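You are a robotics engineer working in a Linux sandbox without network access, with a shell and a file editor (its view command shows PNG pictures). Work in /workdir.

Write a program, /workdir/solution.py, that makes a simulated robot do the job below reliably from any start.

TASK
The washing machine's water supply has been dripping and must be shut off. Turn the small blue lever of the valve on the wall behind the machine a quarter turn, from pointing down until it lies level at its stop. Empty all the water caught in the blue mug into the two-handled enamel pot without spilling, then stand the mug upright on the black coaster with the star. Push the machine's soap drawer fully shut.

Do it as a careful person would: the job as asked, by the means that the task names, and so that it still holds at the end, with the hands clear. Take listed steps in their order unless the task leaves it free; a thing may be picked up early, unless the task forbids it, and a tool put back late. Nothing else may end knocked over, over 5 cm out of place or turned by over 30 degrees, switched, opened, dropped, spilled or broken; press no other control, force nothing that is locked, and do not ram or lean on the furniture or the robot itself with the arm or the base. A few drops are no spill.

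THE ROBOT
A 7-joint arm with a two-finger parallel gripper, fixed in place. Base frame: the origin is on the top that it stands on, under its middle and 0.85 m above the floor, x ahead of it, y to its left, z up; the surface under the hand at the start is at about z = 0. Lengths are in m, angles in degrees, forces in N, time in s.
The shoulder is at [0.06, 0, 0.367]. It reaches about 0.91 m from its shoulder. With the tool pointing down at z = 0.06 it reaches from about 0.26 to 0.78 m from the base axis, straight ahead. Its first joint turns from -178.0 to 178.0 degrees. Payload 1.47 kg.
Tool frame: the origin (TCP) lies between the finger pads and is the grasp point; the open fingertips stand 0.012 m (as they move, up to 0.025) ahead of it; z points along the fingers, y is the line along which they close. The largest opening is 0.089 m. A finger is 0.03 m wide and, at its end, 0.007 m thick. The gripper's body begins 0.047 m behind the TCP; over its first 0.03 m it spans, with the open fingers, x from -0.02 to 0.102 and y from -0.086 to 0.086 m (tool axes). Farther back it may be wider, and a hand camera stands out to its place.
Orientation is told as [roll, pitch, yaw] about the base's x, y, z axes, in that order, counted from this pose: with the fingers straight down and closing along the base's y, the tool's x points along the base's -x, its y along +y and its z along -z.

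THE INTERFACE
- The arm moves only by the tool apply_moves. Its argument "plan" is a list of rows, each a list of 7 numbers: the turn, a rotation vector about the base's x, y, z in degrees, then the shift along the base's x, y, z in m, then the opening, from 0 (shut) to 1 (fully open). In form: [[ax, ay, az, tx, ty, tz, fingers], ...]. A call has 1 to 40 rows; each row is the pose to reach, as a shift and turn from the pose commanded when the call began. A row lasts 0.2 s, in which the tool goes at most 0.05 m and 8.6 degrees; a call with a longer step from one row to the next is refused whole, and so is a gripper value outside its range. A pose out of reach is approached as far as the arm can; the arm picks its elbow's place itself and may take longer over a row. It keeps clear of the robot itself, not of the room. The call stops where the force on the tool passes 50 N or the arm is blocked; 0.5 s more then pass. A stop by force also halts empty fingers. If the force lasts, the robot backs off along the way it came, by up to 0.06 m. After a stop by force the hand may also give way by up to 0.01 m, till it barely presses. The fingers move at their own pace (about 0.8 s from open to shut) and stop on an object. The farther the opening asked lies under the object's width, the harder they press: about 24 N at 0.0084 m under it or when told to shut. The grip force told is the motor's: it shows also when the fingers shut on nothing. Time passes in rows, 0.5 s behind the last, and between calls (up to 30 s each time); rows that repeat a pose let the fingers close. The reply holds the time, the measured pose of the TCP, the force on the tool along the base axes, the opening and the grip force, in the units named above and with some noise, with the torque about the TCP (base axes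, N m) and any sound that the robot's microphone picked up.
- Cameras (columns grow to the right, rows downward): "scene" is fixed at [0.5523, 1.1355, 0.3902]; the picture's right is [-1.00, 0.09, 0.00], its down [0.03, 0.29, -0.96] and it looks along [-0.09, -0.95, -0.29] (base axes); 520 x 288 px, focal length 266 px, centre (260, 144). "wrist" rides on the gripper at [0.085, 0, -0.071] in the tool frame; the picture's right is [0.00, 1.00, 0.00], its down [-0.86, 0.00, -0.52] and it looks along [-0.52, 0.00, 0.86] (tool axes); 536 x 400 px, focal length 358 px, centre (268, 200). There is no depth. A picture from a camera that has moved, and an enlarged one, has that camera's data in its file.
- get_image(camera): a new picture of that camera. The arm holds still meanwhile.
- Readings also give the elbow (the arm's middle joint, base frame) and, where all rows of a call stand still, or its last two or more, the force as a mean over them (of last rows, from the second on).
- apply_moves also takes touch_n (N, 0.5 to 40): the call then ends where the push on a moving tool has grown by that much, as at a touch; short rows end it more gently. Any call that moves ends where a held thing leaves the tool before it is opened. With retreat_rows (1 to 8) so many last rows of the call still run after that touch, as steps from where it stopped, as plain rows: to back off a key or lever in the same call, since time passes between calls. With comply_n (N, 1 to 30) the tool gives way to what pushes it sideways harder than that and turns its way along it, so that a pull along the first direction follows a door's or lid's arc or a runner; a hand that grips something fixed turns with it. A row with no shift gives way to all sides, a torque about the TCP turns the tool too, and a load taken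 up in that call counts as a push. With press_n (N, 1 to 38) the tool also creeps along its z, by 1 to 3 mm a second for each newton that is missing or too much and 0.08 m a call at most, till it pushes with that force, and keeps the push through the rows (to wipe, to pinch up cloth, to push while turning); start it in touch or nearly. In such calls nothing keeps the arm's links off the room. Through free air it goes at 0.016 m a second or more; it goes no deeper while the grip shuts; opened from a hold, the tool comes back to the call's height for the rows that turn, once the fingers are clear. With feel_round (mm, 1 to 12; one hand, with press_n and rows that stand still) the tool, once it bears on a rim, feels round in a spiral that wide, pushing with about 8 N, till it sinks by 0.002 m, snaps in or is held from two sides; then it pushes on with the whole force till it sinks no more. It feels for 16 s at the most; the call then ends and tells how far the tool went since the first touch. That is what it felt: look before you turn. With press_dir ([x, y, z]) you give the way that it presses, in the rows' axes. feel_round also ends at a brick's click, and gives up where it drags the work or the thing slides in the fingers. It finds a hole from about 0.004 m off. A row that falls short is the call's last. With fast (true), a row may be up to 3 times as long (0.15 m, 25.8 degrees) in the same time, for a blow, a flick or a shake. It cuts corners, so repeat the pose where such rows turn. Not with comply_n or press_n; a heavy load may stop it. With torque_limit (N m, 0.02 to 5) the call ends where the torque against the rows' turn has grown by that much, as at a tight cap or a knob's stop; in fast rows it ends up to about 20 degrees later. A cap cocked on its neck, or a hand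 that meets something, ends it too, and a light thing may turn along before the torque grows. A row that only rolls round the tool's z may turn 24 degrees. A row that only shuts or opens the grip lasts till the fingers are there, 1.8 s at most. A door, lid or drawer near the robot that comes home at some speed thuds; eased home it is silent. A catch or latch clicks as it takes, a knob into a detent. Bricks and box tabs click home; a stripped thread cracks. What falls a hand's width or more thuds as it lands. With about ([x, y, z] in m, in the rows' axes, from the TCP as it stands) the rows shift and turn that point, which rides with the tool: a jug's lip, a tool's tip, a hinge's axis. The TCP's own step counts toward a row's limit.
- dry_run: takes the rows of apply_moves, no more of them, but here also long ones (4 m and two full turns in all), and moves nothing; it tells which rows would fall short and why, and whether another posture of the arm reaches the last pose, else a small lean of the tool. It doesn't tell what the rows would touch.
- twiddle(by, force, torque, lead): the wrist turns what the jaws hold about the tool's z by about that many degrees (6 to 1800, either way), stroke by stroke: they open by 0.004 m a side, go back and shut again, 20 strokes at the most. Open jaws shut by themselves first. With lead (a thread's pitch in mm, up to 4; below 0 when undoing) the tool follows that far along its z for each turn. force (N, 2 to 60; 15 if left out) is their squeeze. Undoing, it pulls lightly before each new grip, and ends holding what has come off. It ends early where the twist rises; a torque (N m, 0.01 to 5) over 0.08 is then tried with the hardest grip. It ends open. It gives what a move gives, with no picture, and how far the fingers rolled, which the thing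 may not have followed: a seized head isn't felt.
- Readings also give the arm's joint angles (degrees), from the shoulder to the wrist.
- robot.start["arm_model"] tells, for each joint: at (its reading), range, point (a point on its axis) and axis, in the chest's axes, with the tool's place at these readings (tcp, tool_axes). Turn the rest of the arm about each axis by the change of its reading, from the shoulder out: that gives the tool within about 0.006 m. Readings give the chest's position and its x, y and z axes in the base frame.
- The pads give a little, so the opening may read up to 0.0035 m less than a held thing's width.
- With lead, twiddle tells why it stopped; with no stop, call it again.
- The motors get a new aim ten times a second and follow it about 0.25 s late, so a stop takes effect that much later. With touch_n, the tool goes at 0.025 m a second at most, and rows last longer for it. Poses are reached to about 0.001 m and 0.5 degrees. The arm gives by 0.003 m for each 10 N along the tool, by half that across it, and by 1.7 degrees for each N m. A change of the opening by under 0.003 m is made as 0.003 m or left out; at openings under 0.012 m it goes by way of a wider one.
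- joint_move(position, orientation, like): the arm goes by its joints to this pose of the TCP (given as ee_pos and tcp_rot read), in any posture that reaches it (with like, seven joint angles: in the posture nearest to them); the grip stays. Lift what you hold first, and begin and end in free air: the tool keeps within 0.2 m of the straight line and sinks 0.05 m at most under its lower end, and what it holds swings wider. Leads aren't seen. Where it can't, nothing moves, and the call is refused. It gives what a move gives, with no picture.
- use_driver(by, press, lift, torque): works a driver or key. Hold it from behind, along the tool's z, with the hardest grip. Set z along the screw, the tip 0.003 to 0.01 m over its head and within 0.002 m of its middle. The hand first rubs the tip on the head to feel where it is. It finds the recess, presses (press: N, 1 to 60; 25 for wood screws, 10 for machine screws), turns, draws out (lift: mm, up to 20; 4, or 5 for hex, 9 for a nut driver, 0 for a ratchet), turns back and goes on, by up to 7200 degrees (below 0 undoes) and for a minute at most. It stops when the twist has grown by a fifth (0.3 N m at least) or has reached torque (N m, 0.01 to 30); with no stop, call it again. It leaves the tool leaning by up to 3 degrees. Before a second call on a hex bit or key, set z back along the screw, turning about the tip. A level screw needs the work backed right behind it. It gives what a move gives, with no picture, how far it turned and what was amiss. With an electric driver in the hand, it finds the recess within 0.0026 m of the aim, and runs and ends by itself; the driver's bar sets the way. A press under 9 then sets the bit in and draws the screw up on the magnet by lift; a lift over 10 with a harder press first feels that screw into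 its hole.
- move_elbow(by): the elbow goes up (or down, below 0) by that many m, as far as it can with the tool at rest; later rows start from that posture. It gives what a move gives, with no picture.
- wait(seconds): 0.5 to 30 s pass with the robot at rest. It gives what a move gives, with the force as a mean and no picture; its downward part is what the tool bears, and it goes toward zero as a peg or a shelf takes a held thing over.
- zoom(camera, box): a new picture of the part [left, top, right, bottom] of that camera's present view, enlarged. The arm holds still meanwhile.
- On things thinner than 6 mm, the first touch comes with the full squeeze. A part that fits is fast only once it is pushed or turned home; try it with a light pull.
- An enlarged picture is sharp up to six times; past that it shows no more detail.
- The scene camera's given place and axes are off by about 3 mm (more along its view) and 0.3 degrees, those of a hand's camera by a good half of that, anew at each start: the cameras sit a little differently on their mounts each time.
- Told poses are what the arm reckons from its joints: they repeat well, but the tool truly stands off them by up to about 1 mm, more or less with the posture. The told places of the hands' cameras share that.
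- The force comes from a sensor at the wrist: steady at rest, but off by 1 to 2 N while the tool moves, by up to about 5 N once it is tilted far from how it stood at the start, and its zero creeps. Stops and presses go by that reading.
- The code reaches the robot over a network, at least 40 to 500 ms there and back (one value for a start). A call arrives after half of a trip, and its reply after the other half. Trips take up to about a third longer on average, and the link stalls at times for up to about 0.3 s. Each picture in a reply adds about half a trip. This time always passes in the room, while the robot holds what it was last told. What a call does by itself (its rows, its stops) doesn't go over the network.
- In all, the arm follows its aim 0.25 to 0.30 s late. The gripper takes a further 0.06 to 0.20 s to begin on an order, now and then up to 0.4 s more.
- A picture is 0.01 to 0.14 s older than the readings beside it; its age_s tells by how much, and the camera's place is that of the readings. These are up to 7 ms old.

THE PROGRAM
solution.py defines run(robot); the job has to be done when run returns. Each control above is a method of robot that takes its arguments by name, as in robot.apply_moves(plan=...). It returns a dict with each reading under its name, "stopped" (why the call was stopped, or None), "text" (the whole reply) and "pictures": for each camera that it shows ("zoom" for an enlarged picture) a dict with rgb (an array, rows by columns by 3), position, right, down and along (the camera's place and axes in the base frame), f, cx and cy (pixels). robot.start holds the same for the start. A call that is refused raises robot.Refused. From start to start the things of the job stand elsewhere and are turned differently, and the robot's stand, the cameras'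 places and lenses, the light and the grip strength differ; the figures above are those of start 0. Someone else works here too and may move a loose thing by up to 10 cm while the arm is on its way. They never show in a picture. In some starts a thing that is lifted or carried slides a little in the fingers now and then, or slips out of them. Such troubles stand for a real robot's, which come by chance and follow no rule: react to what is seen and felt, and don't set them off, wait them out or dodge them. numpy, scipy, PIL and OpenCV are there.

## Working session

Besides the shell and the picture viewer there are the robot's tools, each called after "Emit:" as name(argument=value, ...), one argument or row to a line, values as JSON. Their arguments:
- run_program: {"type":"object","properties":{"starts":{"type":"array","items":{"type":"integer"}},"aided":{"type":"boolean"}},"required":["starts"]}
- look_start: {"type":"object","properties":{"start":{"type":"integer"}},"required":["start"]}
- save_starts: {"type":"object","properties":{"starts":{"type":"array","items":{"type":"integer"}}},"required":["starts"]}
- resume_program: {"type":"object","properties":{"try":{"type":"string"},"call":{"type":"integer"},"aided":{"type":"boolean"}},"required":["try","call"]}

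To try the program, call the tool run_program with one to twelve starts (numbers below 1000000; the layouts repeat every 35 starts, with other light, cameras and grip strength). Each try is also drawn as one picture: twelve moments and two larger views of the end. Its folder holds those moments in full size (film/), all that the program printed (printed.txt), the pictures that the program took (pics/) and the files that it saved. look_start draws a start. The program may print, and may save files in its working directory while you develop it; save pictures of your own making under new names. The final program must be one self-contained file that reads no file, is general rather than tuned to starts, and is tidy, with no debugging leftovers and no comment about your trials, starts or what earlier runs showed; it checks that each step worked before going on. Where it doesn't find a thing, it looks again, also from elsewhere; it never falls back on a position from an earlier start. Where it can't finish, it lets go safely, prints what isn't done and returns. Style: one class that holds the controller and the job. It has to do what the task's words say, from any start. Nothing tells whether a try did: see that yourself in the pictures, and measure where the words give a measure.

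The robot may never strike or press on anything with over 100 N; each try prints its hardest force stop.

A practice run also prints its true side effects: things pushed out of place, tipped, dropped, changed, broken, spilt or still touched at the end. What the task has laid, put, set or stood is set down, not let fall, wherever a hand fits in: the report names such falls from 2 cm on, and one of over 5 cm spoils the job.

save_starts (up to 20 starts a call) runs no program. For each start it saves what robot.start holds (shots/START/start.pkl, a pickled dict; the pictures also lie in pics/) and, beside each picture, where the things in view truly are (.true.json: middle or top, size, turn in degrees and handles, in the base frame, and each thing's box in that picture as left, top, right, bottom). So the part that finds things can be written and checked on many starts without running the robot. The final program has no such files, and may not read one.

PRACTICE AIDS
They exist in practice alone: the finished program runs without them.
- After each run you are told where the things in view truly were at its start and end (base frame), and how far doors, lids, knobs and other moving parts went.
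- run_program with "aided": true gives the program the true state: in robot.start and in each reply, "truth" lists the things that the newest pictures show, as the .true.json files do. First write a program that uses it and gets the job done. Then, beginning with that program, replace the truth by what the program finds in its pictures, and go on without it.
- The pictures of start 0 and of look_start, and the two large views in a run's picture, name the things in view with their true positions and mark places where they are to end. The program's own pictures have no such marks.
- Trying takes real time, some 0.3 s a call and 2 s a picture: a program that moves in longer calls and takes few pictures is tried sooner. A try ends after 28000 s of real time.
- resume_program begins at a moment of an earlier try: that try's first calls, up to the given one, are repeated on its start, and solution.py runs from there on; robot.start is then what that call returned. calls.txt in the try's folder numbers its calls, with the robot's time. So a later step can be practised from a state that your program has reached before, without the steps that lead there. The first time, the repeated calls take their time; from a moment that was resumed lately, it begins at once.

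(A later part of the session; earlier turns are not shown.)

View /workdir/dev/m.png

```bash
cd /workdir; ls; ls dev dev/parts; wc -l dev/parts/* solution.py; cat dev/mk.sh; cat dev/sumr.py; cat dev/shots.py
```

```text
dev
pics
runs
shots
solution.py
start0
dev:
armfit.py
core0.py
fake.py
fk.sh
kin.py
lg.sh
lib.py
m.png
m1.png
mk.sh
mont.py
offl.py
old
parts
rim1.py
sc0.png
sc1.png
sc2.png
sc3.png
shots.py
sol_dev.py
sumr.py
t1.py
t1run.py
t_cal.py
t_dr.py
t_h.py
t_hold.py
t_lev.py
t_pp.py
t_ring.py
t_top.py
t_v.py
t_ves.py
tab.py
tab2.py
tri.py
vis.py
wire.py
wr0.png
wr1.png
wr2.png
wr3.png

dev/parts:
a2_vision.py
a3_vision.py
a_head.py
b_init.py
c_arm.py
d_move.py
e_see.py
f_job.py
   115 dev/parts/a2_vision.py
   210 dev/parts/a3_vision.py
   129 dev/parts/a_head.py
    37 dev/parts/b_init.py
   168 dev/parts/c_arm.py
   105 dev/parts/d_move.py
   119 dev/parts/e_see.py
   517 dev/parts/f_job.py
  1400 solution.py
  2800 total
#!/bin/bash
cd /workdir/dev/parts; cat a_head.py a2_vision.py a3_vision.py b_init.py c_arm.py d_move.py e_see.py f_job.py > /workdir/dev/sol_dev.py
if [ "$1" = final ]; then grep -v '#DEV$' /workdir/dev/sol_dev.py | cat -s > /tmp/s.py; python3 - <<'P'
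import re
s=open('/workdir/dev/sol_dev.py').read()
s=''.join(l for l in s.splitlines(True) if not l.rstrip().endswith('#DEV'))
s=re.sub(r'\n{4,}','\n\n\n',s); s=re.sub(r'\n{3,}(    \S)',r'\n\n\1',s)
open('/workdir/solution.py','w').write(s)
P
else cp /workdir/dev/sol_dev.py /workdir/solution.py; fi
# one line per run: slides, tilt, troubles; montage of the mug after the pour
import sys,glob,re,numpy as np; sys.path.insert(0,'/workdir/dev')
import shots
from PIL import Image, ImageDraw
ims=[]
for d in sorted(glob.glob(f'/workdir/runs/{sys.argv[1]}*'),key=lambda d:int(d.split('start')[1])):
    L=open(d+'/dev.txt').read().replace('[',' ').replace(']',' ').split('\n'); o=[]
    for l in L:
        w=l.split()
        if len(w)<2: continue
        if w[1]=='pitch': o.append(f'p{w[2][:-2]}/h{w[4][:-2]}')
        if w[1]=='gripped': o.append(f'g{w[3]}')
        if w[1:3]==['pour','plan']: u=float(w[4]); o.append('side%.0f'%(np.sign(u-.5)*(25+46*abs(2*u-1)**.5)))
        if w[1]=='hold':
            v=np.array(w[3:9],float)
            if np.abs(v[:3]).max()>0.0025 or np.abs(v[3:5]).max()>2.5: o.append('%ss(%.0f %.0f %.0f|%.0f %.0f)'%(w[0],*v[:3]*1e3,*v[3:5]))
            lv=w[9]
        if w[1]=='down': dn=w[2]+':'+w[3]
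        if w[1] in('TROUBLE','MOVED','STOP') or w[1:3] in(['no','way'],['hop','refused']): o.append(' '.join(w)[:70])
        if w[1]=='tip' and float(w[3])<0.01: o.append('tip'+w[3])
        if w[1]=='push': pu=w[3]+'N '+w[-1]
        if w[1]=='lever' and 'None' not in l: la=re.findall(r'float64\((.*?)\)',l)[0]
    print(d.split('start')[1],*o,'lv',lv,'down',dn,'drawer',pu,'lever',la,'pics',len(glob.glob(d+'/pics/*.png')))
    S=[s for s in shots.shots(d) if s['tag'].startswith('set_down')]
    if S:
        im=Image.open(S[-1]['file']).convert('RGB').crop((88,100,448,400)).resize((210,175),Image.LANCZOS); ImageDraw.Draw(im).text((3,3),d.split('start')[1],fill=(255,0,0)); ims.append(im)
W=Image.new('RGB',(210*min(6,len(ims)),175*((len(ims)+5)//6)))
for k,im in enumerate(ims): W.paste(im,(k%6*210,k//6*175))
W.save('/workdir/dev/m.png')
import pickle,sys,glob,json,numpy as np
from PIL import Image, ImageDraw
def shots(run):
    run=glob.glob(f'/workdir/runs/{run}*')[0] if not run.startswith('/') else run
    S=pickle.load(open(run+'/shots.pkl','rb')); fs=sorted(glob.glob(run+'/pics/*.png'))
    out=[]
    for s,f in zip(S,fs):
        assert s['cam'] in f,(s['cam'],f)
        s['file']=f; out.append(s)
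    return out
def rgb(s):
    s['pic']['rgb']=np.array(Image.open(s['file']).convert('RGB')); return s['pic']
if __name__=='__main__':
    S=shots(sys.argv[1]); cols=int(sys.argv[2]); w=int(sys.argv[3]); tags=sys.argv[4:]
    S=[(i,s) for i,s in enumerate(S) if not tags or any(s['tag'].startswith(t) or t==str(i) for t in tags)]
    h=w*400//536; W=Image.new('RGB',(w*cols,h*((len(S)+cols-1)//cols)))
    for k,(i,s) in enumerate(S):
        im=Image.open(s['file']).convert('RGB'); im=im.resize((w,im.height*w//im.width),Image.LANCZOS)
        ImageDraw.Draw(im).text((3,3),f"{i} {s['tag']}",fill=(255,0,0)); W.paste(im,((k%cols)*w,(k//cols)*h))
    W.save('/workdir/dev/m.png')
```

```bash
cd /workdir; cat dev/parts/a_head.py dev/parts/a2_vision.py
```

```text
"""Shut the stop valve, empty the mug into the pot, stand it on the coaster, shut the drawer."""
import contextlib
import warnings

import cv2
import numpy as np
from scipy import ndimage, optimize
from scipy.spatial.transform import Rotation

X, Y, Z = np.eye(3)
TOOL_AT_REST = np.diag([-1.0, 1.0, -1.0])
CAMERA_IN_TOOL = np.array([[0, -0.856, -0.517, 0.085], [1, 0, 0, 0], [0, -0.517, 0.856, -0.071], [0, 0, 0, 1]])
FULL_OPENING = 0.089

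# Sizes of the things, in m. A rim's radius is that of the line where the blue glaze begins.
MUG_R, MUG_H, MUG_RIM, MUG_BORE, MUG_FLOOR = 0.039, 0.095, 0.0377, 0.0335, 0.008
MUG_EAR = np.array([(0.05, 0, 0.08), (0.061, 0, 0.076), (0.069, 0, 0.066), (0.071, 0, 0.053), (0.065, 0, 0.038)])
POT_R, POT_H, POT_RIM, POT_EAR = 0.0945, 0.1, 0.0933, 0.129
COASTER_R, COASTER_H = 0.048, 0.008
TOP_WIDTH, TOP_DEPTH = 0.6, 0.55
LEVER_REACH, LEVER_HEEL, LEVER_WIDTH, LEVER_THICKNESS, LEVER_ROUND = 0.06, 0.011, 0.017, 0.009, 0.003
PANEL_WIDTH, PANEL_THICKNESS, PANEL_DROP = 0.206, 0.017, 0.025   # the drawer's front; its drop below the top
DRAWER_WALLS = (-0.085, -0.046, -0.003, 0.08)                    # across the drawer, from the panel's middle

# The arm as capsules (link, end, end, radius), from the shoulder, with all joints at zero.
ARM_CAPSULES = [
    (0, (0, 0, -0.22), (0, 0, 0), 0.05), (1, (0, 0.085, 0), (0, 0.08, 0.09), 0.05),
    (2, (0, 0, 0.11), (0, 0, 0.21), 0.048), (3, (0.052, 0.025, 0.29), (0.052, -0.07, 0.29), 0.052),
    (3, (-0.015, -0.065, 0.325), (-0.025, 0, 0.35), 0.05), (4, (-0.025, 0, 0.41), (-0.025, 0, 0.51), 0.043),
    (4, (-0.025, -0.05, 0.565), (-0.025, -0.06, 0.64), 0.04), (5, (-0.03, 0.01, 0.636), (-0.101, 0, 0.62), 0.044),
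    (5, (-0.101, 0, 0.67), (-0.101, 0, 0.72), 0.045)]
# The hand as spheres (x, y, z, radius) in the tool frame.
PALM = [(0, 0, -0.082, 0.038), (0, 0.025, -0.12, 0.04), (0, -0.025, -0.12, 0.04), (-0.043, 0, -0.115, 0.021),
        (0.06, 0, -0.105, 0.014), (0.09, 0, -0.08, 0.021)]
OPEN_HAND = np.array(PALM + [(0, s * y, z, r) for s in (-1, 1) for y, z, r in
                             ((0.046, 0, 0.016), (0.052, -0.03, 0.018), (0.068, -0.065, 0.021), (0.055, -0.095, 0.02))])
SHUT_HAND = np.array(PALM + [(0, s * y, z, r) for s in (-1, 1) for y, z, r in
                             ((0.008, -0.015, 0.017), (0.03, -0.05, 0.021), (0.045, -0.085, 0.021))])

FULL_TILT = 115              # of the mug, in degrees
SAG = 0.012                  # room for the tipped mug to turn in the fingers
LEVEL = np.radians(88)       # from this angle on the lever counts as level
CARRY_HEIGHT = POT_H + 0.03  # of the mug's foot
HOVER = 0.03                 # of its foot over the place where it is to stand
STAND_OFF = 0.08             # how far from the mug the hand begins and ends a grasp
AMPLE, LEAST = 0.04, 0.008   # the margin that a motion aims for, and the least that it may have
HEIGHTS = {"mug": MUG_H, "pot": POT_H, "coaster": COASTER_H}


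# ---------------------------------------------------------------------- geometry

def unit(v):
    return v / np.linalg.norm(v, axis=-1, keepdims=True)


def wrap(angle):
    return (angle + np.pi) % (2 * np.pi) - np.pi


def heading(angle):
    """The level direction(s) at these angles from the x axis."""
    return np.stack([np.cos(angle), np.sin(angle), np.zeros_like(angle)], -1)


def yaw_of(frame):
    return np.arctan2(frame[..., 1, 0], frame[..., 0, 0])


def pose(turn=np.zeros(3), shift=np.zeros(3)):
    """4 x 4 pose(s) from rotation vector(s) and shift(s)."""
    turn, shift = np.broadcast_arrays(np.asarray(turn, float), np.asarray(shift, float))
    out = np.zeros(turn.shape[:-1] + (4, 4))
    out[..., :3, :3] = Rotation.from_rotvec(turn.reshape(-1, 3).copy()).as_matrix().reshape(turn.shape + (3,))
    out[..., :3, 3] = shift
    out[..., 3, 3] = 1
    return out


def aimed(place, z, x):
    """Pose(s) at `place` with the z axis along `z` and the x axis as near to `x` as can be."""
    place, z, x = np.broadcast_arrays(place, unit(z), x)
    y = unit(np.cross(z, x))
    out = pose(shift=place)
    out[..., :3, :3] = np.stack([np.cross(y, z), y, z], -1)
    return out


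def turn_between(a, b):
    """The rotation vector(s) that bring the pose(s) a into the orientation of b."""
    m = b[..., :3, :3] @ np.swapaxes(a[..., :3, :3], -1, -2)
    v = np.stack([m[..., 2, 1] - m[..., 1, 2], m[..., 0, 2] - m[..., 2, 0], m[..., 1, 0] - m[..., 0, 1]], -1) / 2
    sine = np.linalg.norm(v, axis=-1, keepdims=True) + 1e-12
    return v / sine * np.arctan2(sine, (np.trace(m, axis1=-2, axis2=-1)[..., None] - 1) / 2)


def blend(a, b, part):
    """The pose(s) that part of the way from a to b."""
    out = pose(turn_between(a, b) * part) @ a
    out[..., :3, 3] = a[..., :3, 3] + (b[..., :3, 3] - a[..., :3, 3]) * part
    return out


def between(a, b, steps):
    return [blend(a, b, (k + 1) / steps) for k in range(steps)]


def carried(frame, points):
    """Points (..., n, 3) given in the frame(s), in the outer frame."""
    return points @ np.swapaxes(frame[..., :3, :3], -1, -2) + frame[..., None, :3, 3]


def circle(radius, height=0.0, count=90):
    return radius * heading(np.arange(count) * 2 * np.pi / count) + height * Z


def box_distance(points, low, high):
    low, high = np.float32(low), np.float32(high)
    out = np.abs(points - (low + high) / 2) - (high - low) / 2
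    x, y, z = out[..., 0], out[..., 1], out[..., 2]
    outside = np.sqrt(np.maximum(x, 0) ** 2 + np.maximum(y, 0) ** 2 + np.maximum(z, 0) ** 2)
    return outside + np.minimum(np.maximum(np.maximum(x, y), z), 0)


def post_distance(points, foot, radius, top):
    side = np.hypot(points[..., 0] - float(foot[0]), points[..., 1] - float(foot[1])) - radius
    above = points[..., 2] - top
    return np.hypot(np.maximum(side, 0), np.maximum(above, 0)) + np.minimum(np.maximum(side, above), 0)


# ---------------------------------------------------------------------- finding things in pictures

def project(picture, points):
    """Where points lie in the picture (column, row); far outside it for those behind the camera."""
    seen = (points - picture["position"]) @ np.array([picture["right"], picture["down"], picture["along"]]).T
    depth = np.where(seen[..., 2:] > 0.01, seen[..., 2:], 1e-6)
    return seen[..., :2] / depth * picture["f"] + (picture["cx"] - 0.5, picture["cy"] - 0.5)


def rays(picture, pixels):
    offset = (pixels - (picture["cx"] - 0.5, picture["cy"] - 0.5)) / picture["f"]
    return unit(picture["along"] + offset @ np.array([picture["right"], picture["down"]]))


def read(picture, layer, pixels):
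    """A layer of the picture at these pixels; not a number where it shows nothing of the room."""
    where = np.clip(pixels, -9, 9999).astype(np.float32).reshape(-1, pixels.shape[-2], 2)
    values = cv2.remap(picture[layer], where, None, cv2.INTER_LINEAR, borderValue=(np.nan,) * 4)
    return values.reshape(pixels.shape[:-1])


def probe(picture, layer, points):
    return read(picture, layer, project(picture, points))


def develop(picture, hidden=()):
    """Add the layers that things are found in. `hidden` lists point sets whose outlines are blanked."""
    blank = np.zeros(picture["rgb"].shape[:2], np.uint8)
    for points in hidden:
        cv2.fillConvexPoly(blank, cv2.convexHull(project(picture, points).round().astype(np.int32)), 1)
    colour = np.log(cv2.GaussianBlur(picture["rgb"].astype(np.float32), (0, 0), 0.7) + 15)
    light, blue = colour.mean(2), colour[..., 2] - colour[..., 0]
    blue -= np.median(blue[light >= np.percentile(light, 65)])
    layers = {"light": light, "blue": blue, "glaze": blue - 0.5 * light}
    return {**picture, **{name: np.where(blank, np.nan, layer) for name, layer in layers.items()}}


def grid(frame, half_x, half_y, pitch):
    """Points that cover the xy plane of a frame, indexed by x, then y."""
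    x, y = (np.arange(-round(half / pitch), round(half / pitch) + 1) * pitch for half in (half_x, half_y))
    return frame[:3, 3] + x[:, None, None] * frame[:3, 0] + y[None, :, None] * frame[:3, 1]


def peaks(score, count, apart):
    """The indices of the highest local maxima."""
    found = np.argwhere((score == ndimage.maximum_filter(score, apart)) & (score > 0))
    return [tuple(i) for i in found[np.argsort(-score[tuple(found.T)])[:count]]]


def wall_heading(pictures):
    """The direction that the room's level edges share, up to quarter turns."""
    angles, votes = np.radians(np.arange(0, 90, 0.1)), 0
    for picture in pictures:
        found = cv2.createLineSegmentDetector().detect(cv2.cvtColor(picture["rgb"], cv2.COLOR_RGB2GRAY))[0]
        if found is not None:
            ends = found.reshape(-1, 2, 2)
            length = np.linalg.norm(ends[:, 1] - ends[:, 0], axis=1)
            normals = unit(np.cross(*np.swapaxes(rays(picture, ends), 0, 1)))
            weight = np.maximum(length - 12, 0) * np.hypot(normals[:, 0], normals[:, 1])
            miss = wrap(4 * (np.arctan2(normals[:, 1], normals[:, 0]) - angles[:, None])) / 4
            votes = votes + np.exp(-0.5 * (miss / np.radians(1.0)) ** 2) @ weight
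    return angles[np.argmax(votes)]


def edge_along(picture, points, direction):
    """How clearly (0 to 1) the picture has an edge at these points that runs in this direction."""
    pixels = project(picture, points)
    ahead = unit(project(picture, points + 0.002 * direction) - pixels + 1e-9)
    slopes = [np.hypot(*(read(picture, layer, pixels + step) - read(picture, layer, pixels - step)
                         for layer in ("light", "blue"))) for step in (1.2 * ahead[..., ::-1] * (1, -1), 1.2 * ahead)]
    return np.clip((slopes[0] - slopes[1]) / 0.1, 0, 1)


def find_top(pictures, eye, near=None):
    """The pose of the washing machine's top, a bright, plain rectangle of its size beside the robot; or None.

    Its y axis points out of the wall, to the side where the robot and the fixed camera at `eye` stand."""
    pitch, best = 0.004, (0.6, None)
    first = wall_heading(pictures)
    for yaw in first + np.array([0, np.pi / 2]):
        frame = pose(Z * yaw)
        points = grid(frame, 1.1, 0.8, pitch)
        weights = [np.linalg.norm(points - p["position"], axis=-1) ** -1.5 for p in pictures]

        def merged(maps, unseen):
            total = sum(np.where(np.isnan(m), 0, w) for m, w in zip(maps, weights))
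            return (sum(np.nan_to_num(m) * w for m, w in zip(maps, weights)) + 0.05 * unseen) / (total + 0.05)

        size = round(TOP_WIDTH / pitch), round(TOP_DEPTH / pitch)
        score = 0
        for axis in (0, 1):
            edges = merged([edge_along(p, points, frame[:3, axis]) for p in pictures], 0.15)
            lines = ndimage.uniform_filter1d(ndimage.gaussian_filter1d(edges, 1.0, 1 - axis), size[axis], axis)
            score = score + sum(np.sqrt(np.abs(np.roll(lines, s * size[1 - axis] // 2, 1 - axis))) for s in (-1, 1)) / 4
            score = score - ndimage.uniform_filter(edges, np.subtract(size, 12))
        bright = [np.clip((probe(p, "light", points) - np.nanpercentile(p["light"], 90)) / 0.5 + 1, 0, 1) for p in pictures]
        score = score + 0.5 * ndimage.uniform_filter(merged(bright, 0.4), size)
        beside, before = np.abs(points @ frame[:3, 0]), np.abs(points @ frame[:3, 1])
        score[(beside < TOP_WIDTH / 2) | (beside > 0.8) | (before > TOP_DEPTH / 2 + 0.05)] = 0
        if near is not None:
            score[np.linalg.norm(points - near, axis=-1) > 0.06] = 0
        i = np.unravel_index(score.argmax(), score.shape)
        if score[i] > best[0]:
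            best = score[i], pose(Z * (yaw + np.pi * ((eye / 2 - points[i]) @ frame[:3, 1] < 0)), points[i])
    return best[1]


def fingers(tool, opening):
    """The corners of both fingers, with their knuckles."""
    tip = 0.027 - 0.013 * (opening / FULL_OPENING) ** 2
    corners = [(x, opening / 2 + y, z) for x in (-0.017, 0.017)
               for y, z in ((-0.002, tip), (0.011, tip), (0.03, -0.035), (-0.002, -0.035))]
    return [carried(tool, np.array(corners) * (1, side, 1)) for side in (-1, 1)]
```

```bash
cd /workdir; cat dev/parts/a3_vision.py dev/parts/b_init.py
```

```text
def fit_loops(picture, loops, start, reaches, stiffness, slack=1.2):
    """Fit closed outlines to edges. `loops(values)` lists them as (layer, sign of its outward step, points).

    Gives the values, and for each outline how many of its points were in view and how many lie on an edge."""
    values = start = np.array(start, float)
    for reach in reaches:
        traced = []
        for layer, sign, points in loops(values):
            pixels = project(picture, points)
            normals = unit(np.roll(pixels, 1, 0) - np.roll(pixels, -1, 0) + 1e-9)[:, ::-1] * (1, -1)
            normals *= np.sign((normals * (pixels - pixels.mean(0))).sum())
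            steps = np.arange(-reach - 1.5, reach + 1.6, 0.25)
            profile = sign * read(picture, layer, pixels[:, None] + steps[:, None] * normals[:, None])
            rise, steps = profile[:, 12:] - profile[:, :-12], steps[6:-6]
            shown = np.isfinite(rise[:, len(steps) // 2])
            best = np.nan_to_num(rise * (1 - 0.4 * (steps / reach) ** 2)).argmax(1)
            clear = shown & (rise[np.arange(len(best)), best] > 0.05)
            traced.append((pixels + steps[best, None] * normals, normals, clear, shown))

        def misses(values):
            return [((project(picture, points) - found) * normals).sum(1)[clear]
                    for (found, normals, clear, _), (_, _, points) in zip(traced, loops(values))]

        values = optimize.least_squares(lambda v: np.concatenate(misses(v) + [(v - start) * stiffness]), values,
                                        loss="cauchy", f_scale=max(reach / 6, 0.6), x_scale="jac", max_nfev=30).x
    return values, [(t[3].sum(), (np.abs(miss) < slack).sum()) for t, miss in zip(traced, misses(values))]


def ring_places(picture, layer, radius, height, room):
    """The likeliest places on the top for a level ring across which the layer rises outward."""
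    pitch = 0.0015
    size = round(radius / pitch) + 1
    points = grid(pose(shift=height * Z) @ room, TOP_WIDTH / 2 + size * pitch, TOP_DEPTH / 2 + size * pitch, pitch)
    slopes = np.nan_to_num(np.gradient(probe(picture, layer, points)))
    slopes /= np.hypot(*slopes) + 0.03
    score = 0
    for x, y, _ in circle(1, count=40):
        fits = cv2.dilate(np.maximum(float(x) * slopes[0] + float(y) * slopes[1], 0) ** 4, np.ones((2, 2)))
        score = score + np.roll(fits, (-round(x * radius / pitch), -round(y * radius / pitch)), (0, 1))
    inner = (slice(size, -size),) * 2
    return [points[inner][i] for i in peaks(score[inner], 5, 15)]


def fit_ring(picture, layer, radius, centre, thickness=0.0):
    """Fit a level ring or disc at the height of `centre`; gives its middle, its share in view and that share's fit."""
    scale, ring = picture["f"] / np.linalg.norm(centre - picture["position"]), circle(radius)
    ring[:, 2] -= thickness * (ring @ (picture["position"] - centre) > radius ** 2)
    values, [(shown, hits)] = fit_loops(picture, lambda v: [(layer, 1, v + ring)], centre,
                                        (max(0.008 * scale, 4), 5, 3), (1, 1, 300), max(1.2, 0.01 * radius * scale))
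    sight = values - picture["position"]
    level = values + sight * (centre[2] - values[2]) / sight[2]
    fits = abs(values[2] - centre[2]) < 0.004 + 0.03 * np.linalg.norm(sight)
    return level, shown / 90, fits * hits / max(shown, 1)


def typical(picture, layer, points):
    values = probe(picture, layer, points)
    return np.nanmedian(values) if np.isfinite(values).any() else np.nan


def find_vessel(picture, room, radius, height, near=None):
    """The foot of the blue vessel, pale inside, that has this rim; or None.

    Less of the rim has to show where the vessel is expected, at `near`."""
    places = [(place, 0.3) for place in ring_places(picture, "glaze", radius, height, room)]
    best = (0, None)
    for place, enough in places + ([] if near is None else [(near * (1, 1, 0) + height * Z, 0.12)]):
        rim, shown, hits = fit_ring(picture, "glaze", radius, place)
        tint = typical(picture, "blue", rim + circle(0.8 * radius))
        print("   ", rim, "%.2f %.2f %.2f" % (shown, hits, tint)) if VERBOSE else 0  #DEV
        if shown > enough and hits > 0.85 - 0.15 * shown and tint > -0.25 and np.linalg.norm(rim - place) < 0.015:
            best = max(best, (shown * hits, rim - height * Z), key=lambda found: found[0])
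    return best[1]


def find_coaster(picture, room, under=None):
    """The foot of the black coaster with the pale star; or None. The star is hidden `under` a thing at that place."""
    best = (0, None)
    if under is None:
        places = ring_places(picture, "light", COASTER_R, COASTER_H, room)
    else:
        places = under * (1, 1, 0) + np.concatenate([circle(0, COASTER_H, 1), circle(0.015, COASTER_H, 6)])
    for place in places:
        face, shown, hits = fit_ring(picture, "light", COASTER_R, place, COASTER_H)
        border = typical(picture, "light", face + circle(0.93 * COASTER_R))
        dark = typical(picture, "light", face + circle(1.3 * COASTER_R)) - border
        star = typical(picture, "light", face + circle(0.25 * COASTER_R)) - border
        print("   ", face, "%.2f %.2f %.2f %.2f" % (shown, hits, dark, star)) if VERBOSE else 0  #DEV
        if hits > 0.5 and dark > 0.4 and (shown > 0.5 and star > 0.3 if under is None else shown > 0.3):
            best = max(best, (shown * hits, face - COASTER_H * Z), key=lambda found: found[0])
    return best[1]


def mug_outline(frame):
    return carried(frame, np.concatenate([circle(MUG_R + 0.001, height, 24) for height in (0, MUG_H)]))


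def best_turn(picture, foot, layer, sign, points, aside):
    """The turn about `foot` at which the points stand out most from both their neighbours, and by how much."""
    angles = np.radians(np.arange(-180, 180, 2.0))
    frames = pose(Z * angles[:, None], foot)
    on, left, right = (sign * probe(picture, layer, carried(frames, points + s * aside)) for s in (0, 1, -1))
    score = np.nan_to_num(np.clip(on - np.maximum(left, right), 0, 0.5)).mean(1)
    score = ndimage.gaussian_filter1d(score, 1.5, mode="wrap")
    return angles[score.argmax()], score.max()


def find_mug_handle(picture, foot):
    yaw, contrast = best_turn(picture, foot, "blue", 1, MUG_EAR[:4], 0.014 * Y)
    print("   mug handle %.2f" % contrast) if VERBOSE else 0  #DEV
    return yaw if contrast > 0.12 else None


def find_pot_handles(picture, foot):
    bars = np.array([(x, y, POT_H - 0.012) for x in (-POT_EAR, POT_EAR) for y in np.linspace(-0.02, 0.02, 7)])
    yaw, contrast = best_turn(picture, foot, "light", -1, bars, 0.011 * X)
    print("   pot handle %.2f" % contrast) if VERBOSE else 0  #DEV
    return yaw if contrast > 0.15 else None


def fit_held_mug(picture, frame):
    """The mug's pose near `frame`, from its rim and the ring of its floor or water, and that ring's height."""
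    def moved(values):
        return frame @ pose([*values[3:5], 0], values[:3] + MUG_H * Z) @ pose(shift=-MUG_H * Z)

    def rings(values):
        sizes = [(1, MUG_RIM, MUG_H)] + [(-1, MUG_BORE, level) for level in values[5:]]
        return [("glaze", sign, carried(moved(values), circle(radius, height))) for sign, radius, height in sizes]

    for shift in [np.zeros(3)] + [s * axis for s in (0.012, -0.012, 0.024, -0.024) for axis in (X, Z)]:
        rim, [(shown, hits)] = fit_loops(picture, rings, [*shift, 0, 0], (45, 15, 5), (10, 10, 10, 100, 20))
        if hits > max(0.8 * shown, 35):
            break
    else:
        return None, None
    fits = [fit_loops(picture, rings, [*rim, level], (25, 10, 5, 3), (10, 10, 10, 5, 5, 5))
            for level in np.arange(MUG_FLOOR, MUG_H - 0.02, 0.018)]
    good = [values for values, (lip, inner) in fits
            if lip[1] > 0.85 * hits and inner[1] > max(0.4 * inner[0], 20) and values[5] < MUG_H - 0.012]
    print("   ", [(round(v[5], 3), int(a[1]), int(b[1]), int(b[0])) for v, (a, b) in fits]) if VERBOSE else 0  #DEV
    values = max(good, key=lambda v: v[5], default=None)
    return (moved(rim), None) if values is None else (moved(values), values[5])


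def lever_frame(room, pivot, angle):
    """The lever's pose: it hangs along -z at the angle 0 and turns clockwise, as seen from the room."""
    return pose(shift=pivot - room[:3, 3]) @ room @ pose(-angle * Y)


def find_lever(picture, room, angle=0.0, near=None):
    """The pivot and the angle of the small blue lever on the wall; or None."""
    core = np.array([(x, y, z) for x in (LEVER_ROUND - LEVER_WIDTH / 2, LEVER_WIDTH / 2 - LEVER_ROUND)
                     for y in (LEVER_ROUND - LEVER_THICKNESS, -LEVER_ROUND)
                     for z in (LEVER_ROUND - LEVER_REACH, LEVER_HEEL - LEVER_ROUND)])
    sides = circle(1, count=24)[:, :2].T
    out, wall = room[:3, 1], room[:3, 3] - TOP_DEPTH / 2 * room[:3, 1]
    blue = np.nan_to_num(picture["blue"])
    blobs, _ = ndimage.label(blue > 0.22)
    best = (1, None)
    for index, box in enumerate(ndimage.find_objects(blobs), 1):
        inside = blobs[box] == index
        inside &= blue[box] > np.percentile(blue[box][inside], 70) / 2
        pixels = np.argwhere(inside)[:, ::-1] + (box[1].start, box[0].start)
        sight = rays(picture, pixels.mean(0))
        distance = (wall + 0.025 * out - picture["position"]) @ out / (sight @ out)
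        middle, scale = picture["position"] + distance * sight, picture["f"] / distance
        if (len(pixels) < 8 or distance < 0 or not 0.25 < len(pixels) / scale ** 2 / (LEVER_REACH * LEVER_WIDTH) < 4
                or middle[2] < MUG_H / 2 or abs((middle - wall) @ room[:3, 0]) > TOP_WIDTH):
            continue
        extent = (pixels @ sides).max(0) + 0.2
        guess = middle - carried(lever_frame(room, np.zeros(3), angle), core).mean(0) if near is None else near

        def misses(values):
            corners = carried(lever_frame(room, values[:3], values[3]), core)
            bulge = LEVER_ROUND * picture["f"] / ((corners - picture["position"]) @ picture["along"])
            return np.r_[(project(picture, corners) @ sides + bulge[:, None]).max(0) - extent,
                         (values[:3] - guess) @ out * 100]

        fit = optimize.least_squares(misses, [*guess, angle], loss="soft_l1", x_scale=[1, 1, 1, 20])
        error = np.abs(fit.fun[:-1]).mean() / (0.7 + 0.0012 * scale)
        print("   ", fit.x, "%.2f" % error, len(pixels)) if VERBOSE else 0  #DEV
        if error < best[0] and np.linalg.norm(fit.x[:3] - guess) < 0.04 and (near is not None or abs(fit.x[3]) < 0.4):
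            best = error, (fit.x[:3], fit.x[3])
    return best[1]


def find_drawer(picture, room):
    """The middle of the upper edge of the open soap drawer's face, by the edges of its panel and walls; or None."""
    pitch = 0.001
    points = grid(room @ pose(shift=(0, TOP_DEPTH / 2 + 0.1, -PANEL_DROP)), TOP_WIDTH / 2 + 0.03, 0.16, pitch)
    across, along = (cv2.dilate(np.nan_to_num(edge_along(picture, points, room[:3, axis])), np.ones((3, 3)))
                     for axis in (0, 1))

    def line(edges, x, y, width, length):
        mean = cv2.blur(edges, (max(round(length / pitch), 1), max(round(width / pitch), 1)))
        return np.roll(mean, (-round(x / pitch), -round(y / pitch)), (0, 1))

    parts = [line(across, s * 0.08, 0, 0.04, 0) for s in (-1, 1)]
    parts += [line(along, x, -PANEL_THICKNESS - 0.025, 0, 0.024) - line(along, x, -PANEL_THICKNESS / 2, 0, 0.012)
              for x in DRAWER_WALLS]
    score = np.mean(parts, 0)
    score[:130], score[-130:], score[:, :90] = 0, 0, 0
    i = np.unravel_index(score.argmax(), score.shape)
    print("    drawer %.2f" % score[i], (points[i] - room[:3, 3]) @ room[:3, :3], np.array([p[i] for p in parts]).round(1)) if VERBOSE else 0  #DEV
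    return points[i] if score[i] > 0.7 else None


VERBOSE = False  #DEV


class LaundryJob:
    """The controller and the job. A step that goes wrong raises RuntimeError and is tried again."""

    def __init__(self, robot):
        self.robot = robot
        self.rng = np.random.default_rng(0)
        self.clicked = False
        self.take(robot.start)
        self.build_arm(robot.start["arm_model"], np.array(robot.start["chest position"]))
        self.aim, self.grip = self.tool, 1.0  # what the arm and the fingers were last told
        self.room = None                      # the pose of the washing machine's top
        self.pivot, self.lever = None, 0.0    # the point of the lever's face on its axis, and its angle
        self.foot, self.yaw = {}, {}          # where the loose things were last seen standing, and their handles
        self.hold = None                      # the tool's pose in the mug's frame, while the mug is held
        self.first_hold = None                # the same, when it was taken
        self.eye_error = np.zeros(3)          # how far off the camera sees the held mug, in the tool frame
        self.handle = 0.0                     # the handle's angle in that frame
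        self.taken_from = None                # where the held mug stood
        self.pour_draws = None                # the way of pouring that the hold was chosen for
        self.emptied = False
        self.drawer = None                    # the middle of the upper edge of the drawer's face, as last seen open
        self.truth = {}; self.shots = []; self.note_truth(robot.start)  #DEV

    def log(self, *a):  #DEV
        with open("dev.txt", "a") as f: print("%5.0f" % self.state.get("clock", 0), *[x.round(4) if isinstance(x, (np.ndarray, np.floating)) else x for x in a], file=f)  #DEV

    def note_truth(self, reply, tag=None):  #DEV
        import pickle  #DEV
        seen = set()  #DEV
        for t in reply.get("truth", []):  #DEV
            name = t["name"]  #DEV
            if name == "powdered coaster" and (name in seen or (name in self.truth and np.linalg.norm(np.subtract(t["centre"], self.truth[name]["centre"])) > 0.11)): continue  #DEV
            self.truth[name] = t; seen.add(name)  #DEV
        for cam, p in reply.get("pictures", {}).items():  #DEV
            self.shots.append(dict(tag=tag or "start", cam=cam, truth=dict(self.truth), tool=self.tool.copy(), hold=self.hold, opening=self.state["opening"], room=self.room, foot=dict(self.foot), pic={k: v for k, v in p.items() if k != "rgb"}))  #DEV
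        pickle.dump(self.shots, open("shots.pkl", "wb"))  #DEV
```

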